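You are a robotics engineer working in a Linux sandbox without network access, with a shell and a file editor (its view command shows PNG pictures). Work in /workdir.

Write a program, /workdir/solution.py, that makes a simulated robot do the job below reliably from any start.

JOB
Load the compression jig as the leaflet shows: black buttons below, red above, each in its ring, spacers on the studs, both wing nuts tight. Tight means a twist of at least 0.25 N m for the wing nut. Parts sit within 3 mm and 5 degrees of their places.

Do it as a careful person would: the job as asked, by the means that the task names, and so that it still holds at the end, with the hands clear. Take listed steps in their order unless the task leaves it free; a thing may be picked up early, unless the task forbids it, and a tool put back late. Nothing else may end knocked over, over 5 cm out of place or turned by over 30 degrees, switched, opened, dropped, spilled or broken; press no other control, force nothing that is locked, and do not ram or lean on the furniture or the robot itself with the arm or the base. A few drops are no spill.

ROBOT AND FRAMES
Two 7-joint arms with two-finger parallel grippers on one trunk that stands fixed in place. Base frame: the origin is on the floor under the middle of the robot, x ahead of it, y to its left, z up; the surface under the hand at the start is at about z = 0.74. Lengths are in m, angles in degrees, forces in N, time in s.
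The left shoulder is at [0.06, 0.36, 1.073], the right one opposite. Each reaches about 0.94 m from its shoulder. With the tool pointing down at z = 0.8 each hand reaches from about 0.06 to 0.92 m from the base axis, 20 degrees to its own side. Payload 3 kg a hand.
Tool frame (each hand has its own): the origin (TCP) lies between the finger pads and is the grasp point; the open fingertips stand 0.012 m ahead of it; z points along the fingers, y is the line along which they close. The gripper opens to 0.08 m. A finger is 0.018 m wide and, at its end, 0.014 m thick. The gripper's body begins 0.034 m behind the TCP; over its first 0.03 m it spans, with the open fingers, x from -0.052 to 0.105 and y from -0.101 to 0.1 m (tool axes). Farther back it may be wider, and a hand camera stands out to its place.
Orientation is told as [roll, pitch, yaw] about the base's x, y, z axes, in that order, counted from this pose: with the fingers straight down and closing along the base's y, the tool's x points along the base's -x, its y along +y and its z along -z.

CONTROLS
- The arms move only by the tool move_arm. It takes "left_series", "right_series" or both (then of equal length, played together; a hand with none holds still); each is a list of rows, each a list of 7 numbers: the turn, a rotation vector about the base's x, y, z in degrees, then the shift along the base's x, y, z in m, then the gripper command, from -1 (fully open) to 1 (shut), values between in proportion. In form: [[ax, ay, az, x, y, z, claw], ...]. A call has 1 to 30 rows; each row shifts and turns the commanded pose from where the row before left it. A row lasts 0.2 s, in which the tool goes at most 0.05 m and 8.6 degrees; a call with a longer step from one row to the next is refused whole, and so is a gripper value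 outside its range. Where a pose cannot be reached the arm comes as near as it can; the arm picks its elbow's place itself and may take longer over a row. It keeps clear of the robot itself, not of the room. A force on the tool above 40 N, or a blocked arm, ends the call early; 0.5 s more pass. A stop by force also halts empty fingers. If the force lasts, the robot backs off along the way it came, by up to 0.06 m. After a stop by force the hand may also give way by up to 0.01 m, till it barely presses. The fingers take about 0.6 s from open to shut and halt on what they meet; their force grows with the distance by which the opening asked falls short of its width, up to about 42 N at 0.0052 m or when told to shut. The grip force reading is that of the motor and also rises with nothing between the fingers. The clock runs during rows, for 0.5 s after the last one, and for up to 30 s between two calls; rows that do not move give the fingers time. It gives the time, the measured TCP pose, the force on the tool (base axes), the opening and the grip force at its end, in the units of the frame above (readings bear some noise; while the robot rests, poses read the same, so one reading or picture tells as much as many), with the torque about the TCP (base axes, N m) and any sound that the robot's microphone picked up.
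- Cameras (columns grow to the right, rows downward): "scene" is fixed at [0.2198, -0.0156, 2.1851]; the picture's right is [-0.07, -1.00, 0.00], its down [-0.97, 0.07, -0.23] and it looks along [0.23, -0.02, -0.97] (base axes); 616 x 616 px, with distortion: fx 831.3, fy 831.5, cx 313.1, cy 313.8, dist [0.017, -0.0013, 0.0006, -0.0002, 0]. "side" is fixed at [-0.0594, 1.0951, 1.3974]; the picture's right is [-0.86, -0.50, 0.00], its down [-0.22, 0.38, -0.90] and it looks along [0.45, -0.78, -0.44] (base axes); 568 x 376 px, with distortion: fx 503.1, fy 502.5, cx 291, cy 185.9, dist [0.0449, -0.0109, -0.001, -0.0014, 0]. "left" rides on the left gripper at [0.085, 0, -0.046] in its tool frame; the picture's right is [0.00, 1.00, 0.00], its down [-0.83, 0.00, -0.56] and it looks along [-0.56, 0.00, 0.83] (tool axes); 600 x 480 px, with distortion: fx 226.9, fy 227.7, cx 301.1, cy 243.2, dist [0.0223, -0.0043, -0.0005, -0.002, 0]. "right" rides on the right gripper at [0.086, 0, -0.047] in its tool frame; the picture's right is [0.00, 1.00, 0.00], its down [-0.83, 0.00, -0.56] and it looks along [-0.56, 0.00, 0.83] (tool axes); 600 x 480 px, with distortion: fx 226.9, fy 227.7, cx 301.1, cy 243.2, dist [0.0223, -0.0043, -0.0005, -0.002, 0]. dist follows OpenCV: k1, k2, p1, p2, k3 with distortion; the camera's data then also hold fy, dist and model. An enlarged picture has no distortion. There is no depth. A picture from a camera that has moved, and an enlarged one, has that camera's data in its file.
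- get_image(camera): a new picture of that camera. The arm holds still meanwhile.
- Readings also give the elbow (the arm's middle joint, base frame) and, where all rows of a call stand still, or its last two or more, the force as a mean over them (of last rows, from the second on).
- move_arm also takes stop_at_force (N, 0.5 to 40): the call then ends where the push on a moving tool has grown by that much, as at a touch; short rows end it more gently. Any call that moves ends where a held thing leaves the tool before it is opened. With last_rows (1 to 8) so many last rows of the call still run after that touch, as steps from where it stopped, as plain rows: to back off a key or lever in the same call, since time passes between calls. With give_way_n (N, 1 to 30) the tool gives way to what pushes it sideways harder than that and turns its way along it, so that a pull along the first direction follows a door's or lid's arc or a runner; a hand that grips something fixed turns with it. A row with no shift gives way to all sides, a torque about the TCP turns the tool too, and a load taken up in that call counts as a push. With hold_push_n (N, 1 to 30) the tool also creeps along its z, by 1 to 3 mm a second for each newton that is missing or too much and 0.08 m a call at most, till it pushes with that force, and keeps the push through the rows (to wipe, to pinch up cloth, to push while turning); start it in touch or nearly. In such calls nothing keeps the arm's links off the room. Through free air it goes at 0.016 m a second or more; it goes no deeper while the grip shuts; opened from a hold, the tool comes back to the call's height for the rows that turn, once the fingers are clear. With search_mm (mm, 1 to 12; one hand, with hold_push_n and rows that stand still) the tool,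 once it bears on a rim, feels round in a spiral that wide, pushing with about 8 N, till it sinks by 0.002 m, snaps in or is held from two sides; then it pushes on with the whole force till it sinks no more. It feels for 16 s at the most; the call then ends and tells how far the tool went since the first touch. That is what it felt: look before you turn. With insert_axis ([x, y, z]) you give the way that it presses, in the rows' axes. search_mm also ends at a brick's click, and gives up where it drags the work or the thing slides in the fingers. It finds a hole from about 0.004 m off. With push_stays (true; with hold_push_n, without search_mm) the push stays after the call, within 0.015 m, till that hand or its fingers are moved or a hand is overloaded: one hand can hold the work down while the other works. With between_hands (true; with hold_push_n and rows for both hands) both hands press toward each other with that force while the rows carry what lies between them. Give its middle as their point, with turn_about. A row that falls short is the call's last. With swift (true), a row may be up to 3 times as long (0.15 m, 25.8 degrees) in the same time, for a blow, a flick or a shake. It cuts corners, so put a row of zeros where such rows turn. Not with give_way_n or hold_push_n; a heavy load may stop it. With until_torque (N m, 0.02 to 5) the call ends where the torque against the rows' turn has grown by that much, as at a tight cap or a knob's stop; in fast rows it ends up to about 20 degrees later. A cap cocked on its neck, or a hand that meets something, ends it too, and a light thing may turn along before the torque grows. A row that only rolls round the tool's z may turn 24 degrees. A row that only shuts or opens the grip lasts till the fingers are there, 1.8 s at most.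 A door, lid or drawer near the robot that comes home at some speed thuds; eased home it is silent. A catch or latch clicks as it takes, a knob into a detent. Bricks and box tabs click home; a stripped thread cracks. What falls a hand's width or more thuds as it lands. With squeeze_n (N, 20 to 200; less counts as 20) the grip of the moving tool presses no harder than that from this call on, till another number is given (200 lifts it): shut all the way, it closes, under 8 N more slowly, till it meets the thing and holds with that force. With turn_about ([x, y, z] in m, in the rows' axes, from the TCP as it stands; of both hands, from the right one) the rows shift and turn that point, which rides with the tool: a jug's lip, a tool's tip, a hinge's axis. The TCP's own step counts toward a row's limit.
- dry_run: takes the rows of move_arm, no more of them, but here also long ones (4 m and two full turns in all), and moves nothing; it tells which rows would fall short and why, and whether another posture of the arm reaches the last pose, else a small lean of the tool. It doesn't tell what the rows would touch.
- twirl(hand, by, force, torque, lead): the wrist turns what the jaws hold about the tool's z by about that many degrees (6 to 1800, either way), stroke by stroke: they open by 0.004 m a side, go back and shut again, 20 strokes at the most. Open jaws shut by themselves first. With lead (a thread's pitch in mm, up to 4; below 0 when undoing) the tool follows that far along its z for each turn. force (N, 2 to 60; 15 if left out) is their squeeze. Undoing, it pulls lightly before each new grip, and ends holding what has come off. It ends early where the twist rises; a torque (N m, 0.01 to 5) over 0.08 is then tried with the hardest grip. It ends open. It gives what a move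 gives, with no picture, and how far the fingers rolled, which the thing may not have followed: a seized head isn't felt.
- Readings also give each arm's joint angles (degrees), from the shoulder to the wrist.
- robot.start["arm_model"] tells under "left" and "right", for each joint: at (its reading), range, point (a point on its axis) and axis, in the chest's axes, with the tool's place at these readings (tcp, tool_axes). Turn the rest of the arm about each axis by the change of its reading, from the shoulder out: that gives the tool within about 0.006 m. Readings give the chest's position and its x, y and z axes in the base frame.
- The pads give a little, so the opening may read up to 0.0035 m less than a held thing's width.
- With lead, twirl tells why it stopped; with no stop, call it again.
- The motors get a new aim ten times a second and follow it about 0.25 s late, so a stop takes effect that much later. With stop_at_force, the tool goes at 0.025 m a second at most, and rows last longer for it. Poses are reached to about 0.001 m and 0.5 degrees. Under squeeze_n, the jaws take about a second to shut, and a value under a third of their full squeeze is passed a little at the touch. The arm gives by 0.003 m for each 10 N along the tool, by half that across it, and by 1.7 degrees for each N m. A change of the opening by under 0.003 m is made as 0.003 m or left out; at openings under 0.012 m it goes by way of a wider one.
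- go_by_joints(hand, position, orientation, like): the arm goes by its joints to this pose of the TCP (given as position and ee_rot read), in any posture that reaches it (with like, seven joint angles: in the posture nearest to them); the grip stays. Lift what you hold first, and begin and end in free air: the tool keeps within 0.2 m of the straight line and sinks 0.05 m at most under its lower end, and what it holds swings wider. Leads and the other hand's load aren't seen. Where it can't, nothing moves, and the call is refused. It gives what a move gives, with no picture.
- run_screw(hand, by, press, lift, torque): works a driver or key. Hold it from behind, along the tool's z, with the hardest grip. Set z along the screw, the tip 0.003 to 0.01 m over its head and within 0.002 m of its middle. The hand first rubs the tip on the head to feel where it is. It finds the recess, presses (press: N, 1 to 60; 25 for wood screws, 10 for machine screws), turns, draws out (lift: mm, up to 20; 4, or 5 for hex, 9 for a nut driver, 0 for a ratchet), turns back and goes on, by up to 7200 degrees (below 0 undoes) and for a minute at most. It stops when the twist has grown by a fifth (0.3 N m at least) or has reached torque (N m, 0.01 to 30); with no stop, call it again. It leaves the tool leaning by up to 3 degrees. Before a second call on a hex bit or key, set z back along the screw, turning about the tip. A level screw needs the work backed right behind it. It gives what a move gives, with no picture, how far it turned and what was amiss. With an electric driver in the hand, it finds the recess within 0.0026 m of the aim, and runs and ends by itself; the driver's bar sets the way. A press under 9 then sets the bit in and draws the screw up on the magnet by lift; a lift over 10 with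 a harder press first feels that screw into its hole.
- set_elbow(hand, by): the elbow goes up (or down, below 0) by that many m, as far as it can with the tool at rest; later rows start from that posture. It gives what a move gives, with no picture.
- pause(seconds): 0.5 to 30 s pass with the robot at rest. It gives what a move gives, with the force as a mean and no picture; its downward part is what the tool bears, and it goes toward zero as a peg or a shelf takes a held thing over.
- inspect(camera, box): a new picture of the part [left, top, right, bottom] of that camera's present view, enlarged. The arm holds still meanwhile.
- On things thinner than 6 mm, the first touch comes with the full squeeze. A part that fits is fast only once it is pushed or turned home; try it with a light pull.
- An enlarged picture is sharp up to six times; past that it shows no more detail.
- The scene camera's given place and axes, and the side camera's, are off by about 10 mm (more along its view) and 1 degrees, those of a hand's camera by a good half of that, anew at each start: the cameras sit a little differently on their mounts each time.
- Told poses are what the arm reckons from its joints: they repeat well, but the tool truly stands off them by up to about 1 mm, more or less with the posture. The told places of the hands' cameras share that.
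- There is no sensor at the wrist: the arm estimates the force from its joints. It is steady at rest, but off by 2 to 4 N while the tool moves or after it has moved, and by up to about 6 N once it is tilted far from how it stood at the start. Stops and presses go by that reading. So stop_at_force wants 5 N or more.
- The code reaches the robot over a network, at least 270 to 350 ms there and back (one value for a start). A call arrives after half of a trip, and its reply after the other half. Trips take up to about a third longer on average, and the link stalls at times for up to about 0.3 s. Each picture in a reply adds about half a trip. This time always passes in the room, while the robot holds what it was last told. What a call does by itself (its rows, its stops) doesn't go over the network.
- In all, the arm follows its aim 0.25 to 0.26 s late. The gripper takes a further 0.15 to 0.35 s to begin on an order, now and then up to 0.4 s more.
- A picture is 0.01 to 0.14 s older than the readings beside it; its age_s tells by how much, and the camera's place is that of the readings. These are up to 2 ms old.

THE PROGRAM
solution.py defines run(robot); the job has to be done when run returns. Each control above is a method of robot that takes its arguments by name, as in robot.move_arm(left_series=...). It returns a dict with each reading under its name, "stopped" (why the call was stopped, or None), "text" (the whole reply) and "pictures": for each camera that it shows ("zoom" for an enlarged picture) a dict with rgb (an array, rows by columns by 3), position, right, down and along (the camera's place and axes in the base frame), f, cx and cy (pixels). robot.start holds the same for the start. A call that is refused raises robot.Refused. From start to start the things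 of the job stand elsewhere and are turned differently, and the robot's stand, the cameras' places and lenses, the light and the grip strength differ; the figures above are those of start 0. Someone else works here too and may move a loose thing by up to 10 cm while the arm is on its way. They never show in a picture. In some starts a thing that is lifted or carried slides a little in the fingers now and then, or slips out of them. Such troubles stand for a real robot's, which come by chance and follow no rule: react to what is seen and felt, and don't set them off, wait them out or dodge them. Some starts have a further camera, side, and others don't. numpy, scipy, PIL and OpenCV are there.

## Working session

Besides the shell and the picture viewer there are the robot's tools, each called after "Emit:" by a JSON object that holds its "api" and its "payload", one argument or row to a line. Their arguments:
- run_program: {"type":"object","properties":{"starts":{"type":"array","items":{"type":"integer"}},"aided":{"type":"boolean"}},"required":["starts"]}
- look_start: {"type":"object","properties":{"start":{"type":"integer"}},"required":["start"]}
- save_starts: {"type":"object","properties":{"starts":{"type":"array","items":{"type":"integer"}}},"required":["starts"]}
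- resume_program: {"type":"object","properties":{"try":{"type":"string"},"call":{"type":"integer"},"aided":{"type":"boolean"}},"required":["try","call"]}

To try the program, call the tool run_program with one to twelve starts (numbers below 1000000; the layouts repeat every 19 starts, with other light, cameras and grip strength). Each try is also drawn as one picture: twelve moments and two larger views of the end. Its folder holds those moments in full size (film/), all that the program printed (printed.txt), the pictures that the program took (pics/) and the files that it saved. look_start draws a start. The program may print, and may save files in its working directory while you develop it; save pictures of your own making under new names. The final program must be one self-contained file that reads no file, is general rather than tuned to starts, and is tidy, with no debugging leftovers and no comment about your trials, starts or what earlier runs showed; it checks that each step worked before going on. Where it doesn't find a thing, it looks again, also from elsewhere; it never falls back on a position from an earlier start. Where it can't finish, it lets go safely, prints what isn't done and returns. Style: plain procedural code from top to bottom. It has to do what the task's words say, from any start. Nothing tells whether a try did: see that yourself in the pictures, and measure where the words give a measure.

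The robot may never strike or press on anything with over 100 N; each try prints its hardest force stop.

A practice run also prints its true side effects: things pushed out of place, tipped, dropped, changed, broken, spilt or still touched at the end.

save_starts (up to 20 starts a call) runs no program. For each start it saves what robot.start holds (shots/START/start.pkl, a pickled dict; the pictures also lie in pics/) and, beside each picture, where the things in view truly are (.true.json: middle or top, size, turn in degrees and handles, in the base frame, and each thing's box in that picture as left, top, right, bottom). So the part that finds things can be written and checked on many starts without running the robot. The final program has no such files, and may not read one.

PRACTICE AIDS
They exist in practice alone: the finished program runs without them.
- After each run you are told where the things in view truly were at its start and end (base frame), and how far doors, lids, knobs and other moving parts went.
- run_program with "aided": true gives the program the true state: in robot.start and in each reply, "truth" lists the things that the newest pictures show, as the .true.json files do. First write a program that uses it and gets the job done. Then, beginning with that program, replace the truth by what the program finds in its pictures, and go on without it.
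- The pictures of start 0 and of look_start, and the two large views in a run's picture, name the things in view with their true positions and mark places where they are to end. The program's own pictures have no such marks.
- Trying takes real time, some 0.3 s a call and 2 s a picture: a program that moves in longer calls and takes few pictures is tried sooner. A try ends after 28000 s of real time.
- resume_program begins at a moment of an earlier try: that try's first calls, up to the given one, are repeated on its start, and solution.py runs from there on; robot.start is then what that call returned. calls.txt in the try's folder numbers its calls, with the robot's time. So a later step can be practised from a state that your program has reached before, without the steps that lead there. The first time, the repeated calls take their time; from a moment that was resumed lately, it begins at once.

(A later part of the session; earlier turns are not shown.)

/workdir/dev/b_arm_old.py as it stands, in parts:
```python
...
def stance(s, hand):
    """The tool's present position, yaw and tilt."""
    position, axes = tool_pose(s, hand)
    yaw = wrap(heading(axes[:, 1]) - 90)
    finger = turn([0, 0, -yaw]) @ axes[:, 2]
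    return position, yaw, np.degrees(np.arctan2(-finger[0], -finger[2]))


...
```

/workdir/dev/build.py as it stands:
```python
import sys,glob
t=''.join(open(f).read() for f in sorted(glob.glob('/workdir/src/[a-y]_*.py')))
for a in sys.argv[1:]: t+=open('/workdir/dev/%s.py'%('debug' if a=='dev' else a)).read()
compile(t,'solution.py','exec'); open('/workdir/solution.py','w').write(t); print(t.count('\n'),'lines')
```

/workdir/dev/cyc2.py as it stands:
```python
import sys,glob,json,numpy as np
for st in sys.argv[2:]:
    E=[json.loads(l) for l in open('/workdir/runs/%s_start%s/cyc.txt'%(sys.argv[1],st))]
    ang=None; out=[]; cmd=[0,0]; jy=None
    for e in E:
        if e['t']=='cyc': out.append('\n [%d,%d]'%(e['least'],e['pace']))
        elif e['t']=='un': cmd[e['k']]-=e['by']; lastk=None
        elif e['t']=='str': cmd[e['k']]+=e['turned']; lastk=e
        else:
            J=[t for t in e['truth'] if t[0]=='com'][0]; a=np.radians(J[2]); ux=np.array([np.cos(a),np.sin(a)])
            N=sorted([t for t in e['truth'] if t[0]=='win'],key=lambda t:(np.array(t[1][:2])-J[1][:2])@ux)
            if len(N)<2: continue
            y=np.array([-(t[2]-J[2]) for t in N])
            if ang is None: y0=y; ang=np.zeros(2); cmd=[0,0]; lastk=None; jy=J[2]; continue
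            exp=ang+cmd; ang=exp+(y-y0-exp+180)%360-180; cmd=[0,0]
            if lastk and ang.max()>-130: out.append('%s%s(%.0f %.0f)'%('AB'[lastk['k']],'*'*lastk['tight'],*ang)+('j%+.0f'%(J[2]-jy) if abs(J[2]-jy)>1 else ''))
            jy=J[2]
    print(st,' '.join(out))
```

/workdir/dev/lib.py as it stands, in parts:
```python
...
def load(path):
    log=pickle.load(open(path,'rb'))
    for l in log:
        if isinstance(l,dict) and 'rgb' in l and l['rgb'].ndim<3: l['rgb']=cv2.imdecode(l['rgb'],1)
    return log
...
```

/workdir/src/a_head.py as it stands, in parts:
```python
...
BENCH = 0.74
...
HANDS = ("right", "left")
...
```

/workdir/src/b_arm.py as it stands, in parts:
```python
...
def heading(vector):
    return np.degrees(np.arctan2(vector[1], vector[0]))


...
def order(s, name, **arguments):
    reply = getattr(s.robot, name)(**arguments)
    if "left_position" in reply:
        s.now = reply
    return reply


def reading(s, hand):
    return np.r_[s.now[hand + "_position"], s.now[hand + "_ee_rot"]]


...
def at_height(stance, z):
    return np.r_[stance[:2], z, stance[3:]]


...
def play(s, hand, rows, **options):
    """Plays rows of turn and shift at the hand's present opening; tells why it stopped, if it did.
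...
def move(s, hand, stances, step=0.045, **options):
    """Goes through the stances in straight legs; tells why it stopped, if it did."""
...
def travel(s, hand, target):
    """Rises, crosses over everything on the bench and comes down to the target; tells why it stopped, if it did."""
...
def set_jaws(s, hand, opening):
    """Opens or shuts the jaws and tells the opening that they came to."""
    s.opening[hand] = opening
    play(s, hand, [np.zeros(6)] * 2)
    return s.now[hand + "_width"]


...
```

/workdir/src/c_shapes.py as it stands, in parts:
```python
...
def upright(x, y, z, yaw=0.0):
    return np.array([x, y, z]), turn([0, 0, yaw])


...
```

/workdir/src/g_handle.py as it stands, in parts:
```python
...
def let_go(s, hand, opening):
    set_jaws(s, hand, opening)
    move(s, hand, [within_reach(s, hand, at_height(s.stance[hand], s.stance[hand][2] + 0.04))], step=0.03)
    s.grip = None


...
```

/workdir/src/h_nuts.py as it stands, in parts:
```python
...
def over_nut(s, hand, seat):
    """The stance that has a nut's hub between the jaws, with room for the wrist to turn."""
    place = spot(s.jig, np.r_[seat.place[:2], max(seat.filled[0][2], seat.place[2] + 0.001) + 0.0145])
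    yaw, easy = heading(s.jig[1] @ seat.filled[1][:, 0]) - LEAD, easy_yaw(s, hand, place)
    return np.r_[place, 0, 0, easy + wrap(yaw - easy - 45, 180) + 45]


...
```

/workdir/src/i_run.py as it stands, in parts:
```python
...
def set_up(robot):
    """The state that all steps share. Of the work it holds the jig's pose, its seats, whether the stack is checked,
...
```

```bash
cd /workdir
cat > dev/exp7.py <<'E'

import pickle
def run(robot):
    s = set_up(SimpleNamespace(start=pickle.load(open('/workdir/shots/6/start.pkl', 'rb')))); s.robot = robot; s.now = robot.start
    for h in HANDS: s.stance[h] = reading(s, h); s.opening[h] = 0.032
    hand = s.hand = 'left'; out = open('x.txt', 'w'); nuts = [x for x in s.seats if x.kind == 'nut']
    def truth(tag, k=0):
        T = robot.get_image(camera=hand)['truth']
        J = [t for t in T if t['name'] == 'compression jig'][0]; s.jig = upright(*J['centre'][:2], BENCH, J['yaw']); rel = lambda t: (np.array(t['centre']) - s.jig[0]) @ s.jig[1]
        for t in T:
            if t['name'] == 'wing nut': seat = nuts[int(rel(t)[0] > 0)]; seat.filled = upright(*seat.place, t['yaw'] - J['yaw'])
        B = sorted([t for t in T if t['name'].startswith('rub') and t['centre'][2] > 0.775], key=lambda t: rel(t)[0])
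        print(tag, 't%.0f' % s.now['clock'], J['yaw'], ' '.join('%.1f,%.1f/%d' % (*rel(t)[:2] * 1e3, t['yaw'] - J['yaw']) for t in B), 'nuts', [round(heading(n.filled[1][:, 0])) for n in nuts if n.filled], 'w%.1f' % (s.now[hand + '_width'] * 1e3), s.now[hand + '_moment'][2], s.now[hand + '_ft_force'], file=out, flush=True)
    def grab(k):
        st = over_nut(s, hand, nuts[k]); s.opening[hand] = 0.032; travel(s, hand, at_height(st, BENCH + 0.115)); move(s, hand, [st], stop_at_force=10); truth('open'); set_jaws(s, hand, 0.0); truth('shut')
    def roll(by, **k): return play(s, hand, [np.r_[0, 0, -np.sign(by) * 5, 0, 0, 0]] * int(abs(by) / 5) + [np.zeros(6)], **k)
    travel(s, hand, np.array([0.53, -0.03, 0.88, 0, 0, 0])); truth('start')
    grab(0)
    for i in range(2): order(s, 'pause', seconds=30); truth('held')
    for i in range(6):
        r = roll(10, until_torque=0.8); truth('roll10 %s' % bool(r))
    for i in range(2): order(s, 'pause', seconds=30); truth('twisted')
    for i in range(4):
        roll(-110); truth('back'); roll(110, until_torque=0.9); truth('forth')
    let_go(s, hand, 0.032); truth('end')
E
python3 dev/build.py exp7
```

```text
1599 lines
```

Emit:
{"api": "resume_program", "payload": {
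  "try": "038_start101",
  "call": 569,
  "aided": true
}}

```text
start 101: the program ran to its end; ended at 1385 s after 46 calls; force stops 0; side effects: none; picture: runs/047_start101/film.png
truly, at the start (base frame, m): compression jig middle [0.547, -0.058, 0.776], turned -77.0 degrees; spacer ring middle [0.726, 0.055, 0.745], turned 59.0 degrees; spacer ring middle [0.464, 0.053, 0.745], turned -180.0 degrees; rubber button middle [0.633, -0.167, 0.746], turned 6.0 degrees; rubber button middle [0.624, -0.355, 0.746], turned -89.0 degrees; rubber button middle [0.354, -0.198, 0.746], turned -15.0 degrees; middle plate middle [0.552, 0.173, 0.758], turned -91.0 degrees; spacer ring middle [0.434, 0.261, 0.745], turned 40.0 degrees; spacer ring middle [0.759, 0.216, 0.745], turned 26.0 degrees; rubber button middle [0.444, -0.352, 0.746], turned -73.0 degrees; rubber button middle [0.481, -0.262, 0.746], turned -82.0 degrees; rubber button middle [0.577, -0.392, 0.746], turned 180.0 degrees; top plate middle [0.632, 0.172, 0.758], turned -91.0 degrees; wing nut middle [0.57, -0.331, 0.75], turned -137.0 degrees; wing nut middle [0.582, -0.249, 0.75], turned 91.0 degrees; plate rest middle [0.592, 0.172, 0.747], turned -91.0 degrees
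truly, at the end (base frame, m): compression jig middle [0.551, -0.053, 0.776], turned -82.0 degrees; spacer ring middle [0.559, -0.12, 0.763], turned 172.0 degrees; middle plate middle [0.551, -0.054, 0.774], turned -83.0 degrees; spacer ring middle [0.559, -0.119, 0.783], turned -11.0 degrees; top plate middle [0.551, -0.053, 0.794], turned -82.0 degrees; wing nut middle [0.542, 0.013, 0.809], turned -177.0 degrees; wing nut middle [0.56, -0.119, 0.809], turned 161.0 degrees; plate rest middle [0.592, 0.172, 0.747], turned -91.0 degrees; leaflet middle [0.903, -0.106, 0.873], turned -96.0 degrees
```

```bash
cd /workdir && cp dev/final_038.py solution.py; cat $(ls -d runs/*start101 | tail -1)/x.txt
```

```text
start t1188 -82.0  nuts [-107, -123] w31.5 0.08 [-2.0, -0.5, 1.3]
open t1193 -82.0  nuts [-107, -123] w31.5 -0.02 [-1.5, -0.8, 1.5]
shut t1195 -82.0  nuts [-107, -122] w16.0 0.03 [-0.4, 0.4, 1.7]
held t1226 -81.0  nuts [-107, -122] w16.0 -0.01 [0.7, 0.3, 0.9]
held t1257 -81.0  nuts [-107, -121] w16.0 0.07 [-1.7, 0.5, 1.5]
roll10 False t1259 -81.0  nuts [-107, -121] w17.1 0.48 [-1.4, 0.0, 1.6]
roll10 False t1261 -82.0  nuts [-115, -121] w16.7 0.19 [-6.1, 4.5, 7.5]
roll10 True t1263 -82.0  nuts [-120, -122] w16.7 0.05 [-0.4, -0.3, 0.0]
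roll10 True t1264 -83.0  nuts [-121, -121] w17.1 0.1 [0.8, -0.9, 0.8]
roll10 False t1267 -83.0  nuts [-129, -121] w17.1 0.34 [1.7, -1.4, 0.4]
roll10 False t1269 -83.0  nuts [-139, -121] w17.5 0.55 [-1.2, 2.5, 2.1]
twisted t1300 -83.0  nuts [-142, -120] w16.7 0.25 [-3.0, 4.5, 0.3]
twisted t1332 -83.0  nuts [-144, -120] w16.7 0.0 [-2.3, 4.8, -0.8]
back t1338 -82.0  nuts [-103, -120] w17.5 -0.3 [-8.5, 5.1, 3.1]
forth t1344 -82.0  nuts [-125, -120] w17.1 0.17 [-1.8, -0.1, 1.2]
back t1350 -82.0  nuts [-86, -120] w17.1 -0.28 [-5.0, 3.6, 5.1]
forth t1356 -82.0  nuts [-94, -120] w17.1 0.15 [0.6, -2.0, -1.3]
back t1362 -82.0  nuts [-54, -119] w16.7 -0.01 [-2.8, 1.4, 2.0]
forth t1368 -82.0  nuts [-94, -119] w16.7 0.27 [1.1, -1.5, -2.3]
back t1374 -82.0  nuts [-54, -118] w17.1 -0.2 [-2.8, 3.9, -0.3]
forth t1380 -82.0  nuts [-94, -117] w17.1 0.21 [-3.5, 5.7, 3.4]
end t1384 -82.0  nuts [-95, -117] w31.9 0.02 [-1.5, -1.6, -2.2]
```

```bash
cd /workdir && cat > dev/cyc3.py <<'E'
import sys,glob,json,numpy as np
for st in sys.argv[2:]:
    E=[json.loads(l) for l in open('/workdir/runs/%s_start%s/cyc.txt'%(sys.argv[1],st))]
    ang=None; out=[]; cmd=[0,0]; last=None; n=0
    for e in E:
        if e['t']=='cyc':
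            out.append('\n [%d,%d]'%(e['least'],e['pace'])); n+=1
            if n>3: break
        elif e['t']=='un': cmd[e['k']]-=e['by']; last='u'+'AB'[e['k']]
        elif e['t']=='str': cmd[e['k']]+=e['turned']; last='AB'[e['k']]+'*'*e['tight']+'w'*(e['w']>0.0166)
        else:
            J=[t for t in e['truth'] if t[0]=='com'][0]; a=np.radians(J[2]); R=np.array([[np.cos(a),-np.sin(a)],[np.sin(a),np.cos(a)]]); rel=lambda t:(np.array(t[1][:2])-J[1][:2])@R*1e3
            N=sorted([t for t in e['truth'] if t[0]=='win'],key=lambda t:rel(t)[0]); B=sorted([t for t in e['truth'] if t[0]=='rub' and t[1][2]>0.775],key=lambda t:rel(t)[0])
            if len(N)<2 or len(B)<3: continue
            y=np.array([-(t[2]-J[2]) for t in N])
            if ang is None: y0=y; ang=np.zeros(2)
            d=(y-y0-ang+180)%360-180; k=np.abs(d).argmax(); ang=ang+d
            if last and last[0]!='u' and d[k]<-100: ang[k]+=360
            if last and last[0]=='u' and d[k]>100: ang[k]-=360
            tl=[t[3] for t in e['truth'] if t[0] in('top','mid','win')]
            out.append('%s(%.0f %.0f) %.0f,%.0f/%d%s;'%(last,*ang,*rel(B[0]),(B[0][2]-J[2])%360,' tilt%s'%tl if any(tl) else ''))
    print(st,' '.join(out).replace('w(','('))
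E
python3 dev/cyc3.py 045 120 118
```

```text
120 None(0 0) -34,10/302; uA(2 -80) -34,12/302; uB(-83 -82) -33,13/302; uA(-80 -251) -33,13/301; 
 [70,4] uB(-251 -251) -33,13/301; B(-181 -251) -33,13/301; A(-181 -168) -33,13/301; B(-110 -168) -33,13/301; A(-109 -97) -33,14/301; B(-41 -97) -33,14/301; A(-34 -37) -31,16/300; B(25 -48) -29,19/300; A*(12 22) -25,23/299; B*(53 14) -21,28/299; uA(49 -61) -19,28/298; uB(-39 -63) -18,28/299; uA(-37 -233) -18,28/299; 
 [70,10] uB(-207 -233) -18,28/298; A(-207 -163) -18,28/299; B(-129 -163) -17,28/298; A(-129 -93) -16,29/298; B(-60 -93) -16,29/298; A*(-59 -38) -17,29/299; B(0 -45) -15,31/299; B*(35 -54) -14,32/299; uA(33 -143) -13,32/300; uB(-57 -144) -13,32/300; uA(-57 -314) -13,32/300 tilt[0, 1, 0, 0]; 
 [35,10] uB(-227 -314) -13,32/300 tilt[0, 1, 0, 0]; B(-171 -314) -13,33/300 tilt[0, 1, 0, 0]; A(-171 -253) -13,33/300 tilt[0, 1, 0, 0]; B(-136 -253) -14,32/300; A(-136 -217) -14,32/300; B(-100 -216) -14,32/299; A(-100 -182) -14,33/299; B(-64 -182) -14,33/299; A(-64 -147) -14,33/299; B(-30 -148) -14,32/300; A(-30 -113) -14,32/300; B(5 -113) -13,32/300; A(5 -82) -13,33/300; B(37 -82) -14,34/300; A*(37 -70) -12,34/300; B(63 -71) -12,35/300; B(85 -72) -10,35/300; B(110 -76) -9,36/300; B*(122 -78) -10,36/300; uA(119 -157) -9,36/300; uB(29 -158) -9,36/300; uA(28 -328) -9,36/300 tilt[0, 1, 0, 0]; 
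 [140,10]
118 None(0 0) -35,7/316; uA(-3 -76) -36,7/317; uB(-80 -77) -35,6/316; uA(-80 -234) -34,9/314; 
 [35,10] uB(-246 -234) -34,9/314; A(-246 -172) -34,9/314; B(-186 -172) -34,9/314; A(-186 -137) -34,9/314; B(-149 -137) -34,9/315; A(-149 -107) -34,9/315; B(-116 -107) -34,9/314; A(-116 -80) -34,10/314; B(-82 -80) -33,12/313; A*(-82 -68) -32,14/311; B(-66 -68) -31,15/309; B(-44 -68) -31,15/308; B(-19 -68) -31,15/309; B(2 -68) -31,14/311; B*(15 -69) -31,13/312; uA(14 -145) -31,13/312; uB(-63 -145) -31,13/312; uA(-63 -314) -31,13/312;
```

```bash
cd /workdir; ls; cat src/h_nuts.py; cat src/a_head.py
```

```text
dev
pics
runs
shots
solution.py
src
src_bak_ctx5
src_bak_ctx6
src_bak_ctx7
src_bak_ctx8a
src_bak_ctx8b
src_bak_ctx9a
src_bak_run037
start0


# ---------------------------------------------------------------- wing nuts
# The jaws take a nut by the flats of its hub, which stand LEAD ahead of the wings. The torque reading
# runs up to 0.3 N m over the true twist while the wrist turns, so TIGHT stands for 0.5 N m or more.

PITCH, LEAD, TIGHT = 0.00125, 22.5, 0.8
ON_STUD = [0.0002, 0.0002, 0.003, 0.4, 0.4, 6]


def spin(s, hand, axis, by, pace):
    """Turns the tool clockwise about an upright axis, sinking with the thread; tells whether the twist stopped it."""
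    count = int(np.ceil(by / pace))
    offset = (s.stance[hand][:3] - axis) * [1, 1, 0]
    path = np.round([turn([0, 0, -angle]) @ offset - offset - UP * PITCH * angle / 360 for angle in np.linspace(0, by, count + 1)], 4)
    return "torque" in (play(s, hand, [np.r_[0, 0, -by / count, shift] for shift in np.diff(path, axis=0)], until_torque=TIGHT) or "")


def start_nut(s, grip):
    here = s.stance[grip.hand]
    spin(s, grip.hand, spot(tool_pose(here), grip.hold[0]), np.clip(wrist_turn(s, grip.hand, here) + 135, 10, 220), 7.5)


def over_nut(s, hand, seat):
    """The stance that has a nut's hub between the jaws, with room for the wrist to turn."""
    place = spot(s.jig, np.r_[seat.place[:2], max(seat.filled[0][2], seat.place[2] + 0.001) + 0.0145])
    yaw, easy = heading(s.jig[1] @ seat.filled[1][:, 0]) - LEAD, easy_yaw(s, hand, place)
    return np.r_[place, 0, 0, easy + wrap(yaw - easy - 45, 180) + 45]


def nut_hand(s, seat):
    """Chooses the hand for a nut, keeping to the present one where it reaches, and makes way for it."""
    s.hand = max(HANDS, key=lambda hand: min(spare_reach(s, hand, over_nut(s, hand, seat)), 0.002) + 0.001 * (hand == s.hand))
    make_way(s, s.hand)
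    return s.hand


def nut_guesses(jig, seat, rises, turns):
    z, yaw = seat.filled[0][2], heading(seat.filled[1][:, 0])
    return [chained(jig, upright(*seat.place[:2], z + rise, yaw + angle)) for rise, angle in product(rises, turns)]


def see_nut(s, seat):
    """Looks at the jig and at the nut on a stud; tells whether both were seen."""
    for attempt in range(3):
        if attempt == 2:
            survey(s)
        hand = nut_hand(s, seat)
        stance = over_nut(s, hand, seat)
        s.opening[hand] = 0.032
        travel(s, hand, lookout(s, hand, stance[:3], stance[5] - 90 * (attempt == 1), BENCH + 0.125))
        view = snap(s, hand, spot(s.jig, SHAPES["jig"].skin))
        if not place_jig(s, [view]):
            continue
        screens = solids_of([part for part in stacked(s) if part[0] in ("jig", "top")])
        guesses = nut_guesses(s.jig, seat, (0, -0.002, 0.002), range(0, 180, 10))
        pose, quality = fit([view], SHAPES["nut"], guesses, screens, ON_STUD, 0, 0.001)
        if quality > 0.45:
            seat.filled = chained(inverse(s.jig), pose)
            return True
    return False


def stroke(s, seat, by, pace):
    """Turns a nut that has just been seen. Gives how far it went and whether it is tight: the twist
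    has stopped the wrist, and the hub has prised the jaws a little apart."""
    hand, stance = s.hand, over_nut(s, s.hand, seat)
    turned, tight = 0, False
    if not move(s, hand, [at_height(stance, BENCH + 0.105)]) and not move(s, hand, [stance], stop_at_force=10):
        width, wrist = set_jaws(s, hand, 0.0), wrist_turn(s, hand, stance)
        tight = spin(s, hand, stance[:3], min(by, wrist + 140), pace) and s.now[hand + "_width"] > width + 0.0002
        turned = wrist - wrist_turn(s, hand, s.stance[hand])
    let_go(s, hand, 0.032)
    seat.filled = nudged(seat.filled, [0, 0, -PITCH * turned / 360, 0, 0, -turned])
    return turned, tight


def run_nut_down(s, seat):
    """Spins a nut down till it nearly meets the top plate. One that is not on its stud counts as dropped."""
    for _ in range(24):
        if not see_nut(s, seat):
            seat.filled = None
            s.dropped.add("nut")
            return survey(s)
        if seat.filled[0][2] < seat.place[2] + 0.0016:
            seat.run_down = s.checked = True
            return None
        stroke(s, seat, 180, 20)
    raise RuntimeError("a wing nut does not run down its stud")


def side_stances(s):
    """Hands and stances, with the jaws shut, from which a camera sees the stack's long side from low down."""
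    points = obstacles(s, None, s.jig[0])
    for hand, side in product(sorted(HANDS, key=lambda name: name != s.hand), (90, -90)):
        yaw = heading(s.jig[1][:, 0]) + side
        stance = np.r_[s.jig[0] - 0.05 * towards(yaw) + 0.08 * UP, 0, -30, yaw]
        in_reach = reachable(s, hand, stance) and reachable(s, hand, at_height(stance, TRAVEL_Z))
        if in_reach and clearance(s, hand, stance, 0.0, points) > 0.01:
            yield hand, stance


def gauge_nuts(s, nuts):
    """The gaps between the nuts and the top plate, from the side where they show best, or else as seen from above."""
    for hand, stance in side_stances(s):
        make_way(s, hand)
        s.opening[hand] = 0.0
        travel(s, hand, stance)
        view = snap(s, hand, spot(s.jig, SHAPES["jig"].skin), 0.01)
        guesses = turned_about(s.jig, (0, -3, 3))
        jig, quality = fit([view], SHAPES["jig"], guesses, solids_of(stacked(s)[1:]), [0.003, 0.003, 0.001, 0.3, 0.3, 2])
        plate = chained(jig, upright(0, 0, nuts[0].place[2] - HEIGHT["top"]))
        found = [fit([view], SHAPES["top"], [plate], [], [0.001, 0.001, 0.0005, 0.2, 0.2, 1], 0, 0.001)]
        for seat in nuts:
            view = snap(s, hand, spot(chained(jig, seat.filled), SHAPES["nut"].skin), 0.006, 0.00012)
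            guesses = nut_guesses(jig, seat, np.arange(-0.002, 0.003, 0.0005), range(-15, 16, 5))
            found.append(fit([view], SHAPES["nut"], guesses, [], [0.0007, 0.0007, 0.003, 0.4, 0.4, 6], 0.001, 0.0005))
        if min(quality, *[score for _, score in found]) > SURE:
            return [chained(inverse(found[0][0]), pose)[0][2] - HEIGHT["top"] for pose, _ in found[1:]]
    return [seat.filled[0][2] - seat.place[2] for seat in nuts]


def tighten(s):
    """Brings both nuts down to the plate, then tightens them by turns and in short strokes, so that the plate stays level."""
    nuts = [seat for seat in s.seats if seat.kind == "nut"]
    to_go, tight = [360 * gap / PITCH for gap in gauge_nuts(s, nuts)], [False, False]
    for _ in range(40):
        k = tight.index(False) if any(tight) else int(np.argmax(to_go))
        expected = heading(nuts[k].filled[1][:, 0])
        if not see_nut(s, nuts[k]):
            raise RuntimeError("a wing nut is not seen on its stud")
        to_go[k] += wrap(heading(nuts[k].filled[1][:, 0]) - expected, 180)
        by = np.clip(to_go[k] - min(to_go[1 - k] - 35, 0), 70, 180)
        turned, tight[k] = stroke(s, nuts[k], by, 20 if to_go[k] > by else 10)
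        to_go[k] -= turned
        if all(tight):
            return
    raise RuntimeError("the wing nuts did not come tight")
"""Loads the compression jig in the leaflet's order: spacers, black buttons, middle plate,
spacers, red buttons, top plate, wing nuts.

Lengths are in m and angles in degrees. Things are found with the hand cameras: first as
blobs on a map of the bench, then exactly, by fitting their shapes' edges to close pictures.
"""
from functools import reduce
from itertools import product
from types import SimpleNamespace

import cv2
import numpy as np
from scipy.optimize import least_squares
from scipy.spatial import ConvexHull, cKDTree
from scipy.spatial.transform import Rotation

BENCH = 0.74
TRAVEL_Z = BENCH + 0.115
UP = np.array([0.0, 0.0, 1.0])
HANDS = ("right", "left")
SIDE = {"right": -1, "left": 1}
FINGERS_DOWN = np.diag([-1.0, 1.0, -1.0])
```

```bash
cd /workdir; cat dev/build.py; cat dev/debug.py; cat dev/exp6.py; cat src/i_run.py
```

```text
import sys,glob
t=''.join(open(f).read() for f in sorted(glob.glob('/workdir/src/[a-y]_*.py')))
for a in sys.argv[1:]: t+=open('/workdir/dev/%s.py'%('debug' if a=='dev' else a)).read()
compile(t,'solution.py','exec'); open('/workdir/solution.py','w').write(t); print(t.count('\n'),'lines')


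# ======== dev-only logging wrapper
import re, pickle, time, traceback, functools
_L = open('log.txt', 'w'); _V = []; stance_of = reading; _D = SimpleNamespace(depth=0, calls=0, truth=None, s=None)
def _f(x):
    if isinstance(x, tuple) and len(x) == 2 and isinstance(x[1], np.ndarray) and x[1].shape == (3, 3):
        e = Rotation.from_matrix(x[1]).as_euler('xyz', degrees=True)
        return '<%.1f %.1f %.1f|%.1f %.1f %.1f>' % (*(x[0] * 1e3), *e)
    if isinstance(x, np.ndarray) and x.shape == (6,): return '[%.1f %.1f %.1f|%.1f %.1f %.1f]' % (*(x[:3] * 1e3), *x[3:])
    if isinstance(x, np.ndarray): return str(np.round(x, 4).tolist()) if x.size < 5 else '#'
    if isinstance(x, (float, np.floating)): return '%.3g' % x
    if isinstance(x, SimpleNamespace):
        d = vars(x)
        if 'robot' in d: return ''
        if 'rgb' in d: return 'v%d' % d.get('n', -1)
        if 'place' in d: return 'seat(%s %.0f %s)' % (x.kind, x.place[0] * 1e3, _f(x.filled))
        if 'hold' in d: return 'grip(%s %s hold %s)' % (x.hand, _f(x.stance), _f(x.hold))
        if 'pose' in d: return '%s%s' % (x.kind, _f(x.pose))
    if isinstance(x, (list, tuple)): return '(' + ' '.join(_f(y) for y in x) + ')' if len(x) < 5 else '(%s ..%d)' % (_f(x[0]), len(x))
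    if isinstance(x, dict): return ' '.join('%s=%s' % (k, _f(v)) for k, v in x.items())
    return re.sub(r'stopped in row (\d+) \(\w+ hand\): ([^;]{0,45}).*', r'STOP\1 \2', str(x))
def _log(t): _L.write('  ' * _D.depth + t + '\n'); _L.flush()
def _wrap(name, pre):
    fn = globals()[name]
    def w(*a, **k):
        real = a
        if name == 'fit': a = (a[0], next((n for n, x in SHAPES.items() if x is a[1]), 'jig'), *a[2:])
        head = name + ' ' + ' '.join(_f(x) for x in (a[:2] if name in ('fit', 'colour_agrees') else a)) + ' ' + _f(k)
        if pre: _log('%s @%d' % (head, _D.calls)); _D.depth += 1
        try: r = fn(*real, **k)
        finally: _D.depth -= pre
        s = _D.s; extra = ''
        if name in ('move', 'spin', 'set_jaws') or (name == 'play' and 'search_mm' in k):
            h = a[1]; extra = ' at %s w%.1f F%s M%s' % (_f(stance_of(s, h)), s.now[h + '_width'] * 1e3, s.now[h + '_ft_force'], s.now[h + '_moment'][2])
            if name == 'move':
                off = a[2][-1] - stance_of(s, h); head = 'move %s %s %s' % (h[0], _f(a[2][-1]), _f(k))
                extra = ' off %.1f %.1f %.1f|%.1f' % (*(off[:3] * 1e3), np.abs(wrap(off[3:])).max()) + (extra if r or k.get('stop_at_force') else '')
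                drift = wrap(SIDE[h] * wrist_turn(s, h, stance_of(s, h)) - 45 - s.now[h + '_joint angles'][6])
                if abs(drift) > 30: extra += ' DRIFT %.0f %s' % (drift, s.now[h + '_joint angles'])
                if np.linalg.norm(off[:3]) > 0.006 and not r: extra += ' SHORT ' + s.now['text'][:300].replace('\n', ' ')
            if name == 'play': head = 'search'
        elif name == 'play': return r
        if name == 'fit' and _D.truth:
            c = spot(r[0], [0, 0, HEIGHT.get(a[1], 0.073) / 2]); nm = {'jig': 'com', 'black': 'rub', 'red': 'rub', 'nut': 'win'}.get(a[1], a[1][:3])
            ts = [t for t in _D.truth if t['name'].startswith(nm)]
            if ts:
                t = min(ts, key=lambda t: np.linalg.norm(c - t['centre'])); extra = ' vs truth %s tilt %s yaw %s' % (np.round((c - t['centre']) * 1e3, 1), t.get('tilt'), t.get('yaw'))
        if name == 'take_stock': extra = ' jig %s loose %s' % (_f(s.jig), ' '.join('%s(%.0f %.0f)' % (t.kind, *(t.pose[0][:2] * 1e3)) for t in s.loose))
        if name == 'calibrate': extra = ' mount ' + _f(s.mount_error[a[1]])
        if name == 'follow_slide':
            extra = ' hold ' + _f(a[2].hold); tool = tool_pose(s.stance[a[2].hand]); ts = [t for t in _D.truth or [] if np.linalg.norm(t['centre'] - tool[0]) < 0.03]
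            if ts: extra += ' TRUE %s tilt %s' % (np.round((ts[0]['centre'] - tool[0]) @ tool[1] * 1e3, 1), ts[0]['tilt'])
        if name == 'check_seat': extra = ' ' + _f(a[2])
        _log(('' if pre else head) + '-> ' + (name + ' ' if pre else '') + _f(r) + extra)
        return r
    globals()[name] = w
_order, _as_view, _set_up, _run = order, as_view, set_up, run
def order(s, name, **k):
    _D.calls += 1; e0 = s.now.get(k.get('hand', '') + '_elbow')
    r = _order(s, name, **k)
    if name == 'set_elbow': _log('ELBOW @%d %s %s -> %s off %s %s' % (_D.calls, k['hand'], e0, r[k['hand'] + '_elbow'], _f(reading(s, k['hand']) - s.stance[k['hand']]), r['text'][:120].split('\n')[0]))
    if r.get('truth') and name in ('get_image', 'inspect'): _D.truth = r['truth']
    if r.get('stopped') and not re.search('changed by as much|torque grew|it sank', r['stopped']): _log('ODDSTOP @%d t%.0f %s %s' % (_D.calls, r['clock'], r['stopped'][:150], ' '.join(_f(reading(s, h)) for h in HANDS)))
    if r.get('sound') or 'thud' in r.get('text', '') or 'crack' in r.get('text', ''): _log('SOUND ' + str(re.findall('heard: (.*)', r['text'])))
    return r
def as_view(s, hand, picture):
    v = _as_view(s, hand, picture); v.n = len(_V)
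    _V.append(dict(picture, rgb=cv2.imencode('.jpg', picture['rgb'], [cv2.IMWRITE_JPEG_QUALITY, 97, cv2.IMWRITE_JPEG_SAMPLING_FACTOR, cv2.IMWRITE_JPEG_SAMPLING_FACTOR_444])[1], hand=hand, truth=_D.truth, mount=s.mount_error[hand], call=_D.calls,
                   jig=s.jig, filled=[x.filled for x in s.seats], loose=[(t.kind, t.pose) for t in s.loose], read={k: x for k, x in s.now.items() if k not in ('pictures', 'text', 'truth', 'arm_model')}))
    return v
def set_up(robot):
    _D.s = _set_up(robot); return _D.s
for _n in 'fit move spin play set_jaws take_stock best_grip strays stance_at_bare_place colour_agrees way_out'.split():
    if _n in globals(): _wrap(_n, 0)
for _n in 'calibrate survey examine check_stack check_seat approach seat_part gauge_nuts pick_up follow_slide put_down carry_to_seat lower_onto_seat bring see_nut stroke centre_button feel_for_stud measure run_nut_down tighten drag_free level_plate'.split():
    if _n in globals(): _wrap(_n, 1)
_give_up = give_up
def give_up(s, trouble):
    _log(traceback.format_exc()); _give_up(s, trouble)
def _evaluate(robot):
    T = robot.get_image(camera='scene').get('truth') or []
    J = [t for t in T if t['name'] == 'compression jig']
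    if not J: return
    jp = upright(*J[0]['centre'][:2], BENCH, J[0]['yaw']); out = []; worst = 0
    for seat in _D.s.seats:
        nm = {'black': 'rub', 'red': 'rub', 'nut': 'win'}.get(seat.kind, seat.kind[:3])
        q = min(((np.array(t['centre']) - jp[0]) @ jp[1] - seat.place - UP * HEIGHT[seat.kind] / 2 for t in T if t['name'].startswith(nm)), key=np.linalg.norm, default=UP) * 1e3
        if seat.kind in BUTTONS: out.append('%.1f' % np.hypot(*q[:2]))
        elif seat.kind == 'nut': out.append('n%.1f' % q[2])
        worst = max(worst, np.linalg.norm(q))
    _L.write('EVAL worst %.1f: %s\n' % (worst, ' '.join(out)))
def run(robot):
    t0 = time.time()
    try: _run(robot)
    except Exception:
        _log(traceback.format_exc()); print(traceback.format_exc()[-300:])
    if _D.truth: _evaluate(robot)
    _L.write('STACK ' + ' '.join(_f(x) for x in _D.s.seats) + '\n'); _log('END sim %.0f s, real %.0f s, %d calls' % (_D.s.now['clock'], time.time() - t0, _D.calls))
    pickle.dump(_V, open('log.pkl', 'wb'))

# ======== dev experiment: loosen / retighten cycles
import json
_X = open('cyc.txt', 'w'); _tighten0 = tighten
def _note(**k): _X.write(json.dumps(k) + '\n'); _X.flush()
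def _look(s, seat):
    if not see_nut(s, seat): raise RuntimeError('nut not seen')
    _note(t='pos', truth=[(t['name'][:3], t['centre'], t['yaw'], t['tilt']) for t in _D.truth if t['name'][:3] in ('com', 'rub', 'win', 'top', 'mid')])
def _unstroke(s, seat, by):
    hand, stance = s.hand, over_nut(s, s.hand, seat)
    stance[5] += 2 * LEAD
    while wrist_turn(s, hand, stance) + by > 138: stance[5] -= 180
    if not travel(s, hand, at_height(stance, BENCH + 0.115)) and not move(s, hand, [stance], stop_at_force=10):
        set_jaws(s, hand, 0.0); count = int(np.ceil(by / 10))
        play(s, hand, [np.r_[0, 0, by / count, 0, 0, z] for z in np.diff(np.round(np.linspace(0, PITCH * by / 360, count + 1), 4))])
    let_go(s, hand, 0.032)
    seat.filled = nudged(seat.filled, [0, 0, PITCH * by / 360, 0, 0, by])
def tighten(s):
    _tighten0(s); _evaluate(s.robot)
    nuts = [seat for seat in s.seats if seat.kind == 'nut']; rng = np.random.default_rng(int(abs(s.jig[0][0]) * 1e6)); first = int(rng.integers(4))
    STRATS = [(70, 10), (35, 10), (140, 10), (70, 4)]
    for cycle in range(CYCLES):
        least, pace = STRATS[(cycle + first) % 4]
        for by in (90, 170):
            for k in (0, 1):
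                _look(s, nuts[k]); _unstroke(s, nuts[k], by); _note(t='un', k=k, by=by)
        to_go, tight = list(rng.normal(30, 30, 2)), [False, False]
        _note(t='cyc', least=least, pace=pace)
        for _ in range(40):
            k = tight.index(False) if any(tight) else int(np.argmax(to_go))
            expected = heading(nuts[k].filled[1][:, 0]); _look(s, nuts[k])
            slip = wrap(heading(nuts[k].filled[1][:, 0]) - expected, 180); to_go[k] += slip
            by = np.clip(to_go[k] - min(to_go[1 - k] - least / 2, 0), least, 180)
            turned, tight[k] = stroke(s, nuts[k], by, pace); to_go[k] -= turned
            _note(t='str', k=k, turned=float(turned), slip=float(slip), tight=bool(tight[k]), w=s.now[s.hand + '_width'])
            del _V[200:]
            if all(tight): break
    _look(s, nuts[0])
CYCLES = 8


# ---------------------------------------------------------------- the job

def leaflet_seats():
    """The parts' places on the jig, in the leaflet's order."""
    seats, z = [], BASE_TOP
    for button, plate in zip(BUTTONS, PLATES):
        seats += [("spacer", x, z) for x in STUDS] + [(button, x, z) for x in RINGS] + [(plate, 0.0, z + HEIGHT[button])]
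        z += HEIGHT[button] + HEIGHT[plate]
    seats += [("nut", x, z) for x in STUDS]
    return [SimpleNamespace(kind=kind, place=np.array([x, 0.0, z]), filled=None, run_down=False) for kind, x, z in seats]


def set_up(robot):
    """The state that all steps share. Of the work it holds the jig's pose, its seats, whether the stack is checked,
    the loose parts, the kinds that have been dropped, the sightings that came to nothing and the stances that were blocked."""
    start = robot.start
    s = SimpleNamespace(robot=robot, now=start, rng=np.random.default_rng(0),
                        hand=HANDS[0], grip=None, stance={}, opening={}, shoulder={}, told_mount={}, mount_error={}, lens={},
                        jig=None, seats=leaflet_seats(), checked=True, loose=[], dropped=set(), blanks=[], blocked=[])
    for hand in HANDS:
        picture = start["pictures"][hand]
        s.stance[hand], s.opening[hand], s.mount_error[hand] = reading(s, hand), 0.08, np.zeros(6)
        s.shoulder[hand] = np.array(start["chest position"]) + start["arm_model"][hand]["point"][0]
        s.told_mount[hand] = chained(inverse(tool_pose(s.stance[hand])), told_camera(picture))
        s.lens[hand] = as_view(s, hand, picture)
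    return s


def load_jig(s):
    """Fills the seats in their order. After each part or mishap the jig is cleared of strays and the stack is checked."""
    searches = 0
    for _ in range(8 * len(s.seats)):
        empty = [seat for seat in s.seats if not seat.filled]
        astray = [thing for thing in s.loose if lies_on_jig(s, thing)]
        high = [seat for seat in s.seats if seat.kind == "nut" and seat.filled and not seat.run_down]
        if astray:
            thing = max(astray, key=lambda part: (-(part.tries // 3), middle_of(part)[2]))
            bring(s, thing, next(seat for seat in empty if seat.kind == thing.kind))
        elif high:
            run_nut_down(s, high[0])
        elif not s.checked:
            check_stack(s)
        elif not empty:
            return
        elif any(thing.kind == empty[0].kind for thing in s.loose):
            parts = [thing for thing in s.loose if thing.kind == empty[0].kind]
            bring(s, min(parts, key=lambda part: apart(part.pose[0], spot(s.jig, empty[0].place)) + part.tries // 4), empty[0])
        elif searches < 6:
            searches += 1
            survey(s)
        else:
            raise RuntimeError(f"a part ({empty[0].kind}) is not found within reach")
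    raise RuntimeError("too many attempts failed")


def give_up(s, trouble):
    """Says what is left undone, puts a held part back where it was taken from and lets go."""
    missing = [seat.kind for seat in s.seats if not seat.filled]
    print(f"Not done: {trouble}. Parts not in place: {', '.join(missing) or 'none'}. The wing nuts are not tight.")
    if s.grip:
        travel(s, s.hand, at_height(s.grip.stance, s.grip.stance[2] + 0.012))
        move(s, s.hand, [s.grip.stance], stop_at_force=8)
    let_go(s, s.hand, min(s.now[s.hand + "_width"] + 0.012, 0.08))


def run(robot):
    s = set_up(robot)
    try:
        get_bearings(s)
        load_jig(s)
        tighten(s)
        print("The jig is loaded and both wing nuts are tight.")
    except Exception as trouble:
        give_up(s, trouble)
    for hand in HANDS:
        park(s, hand)
```

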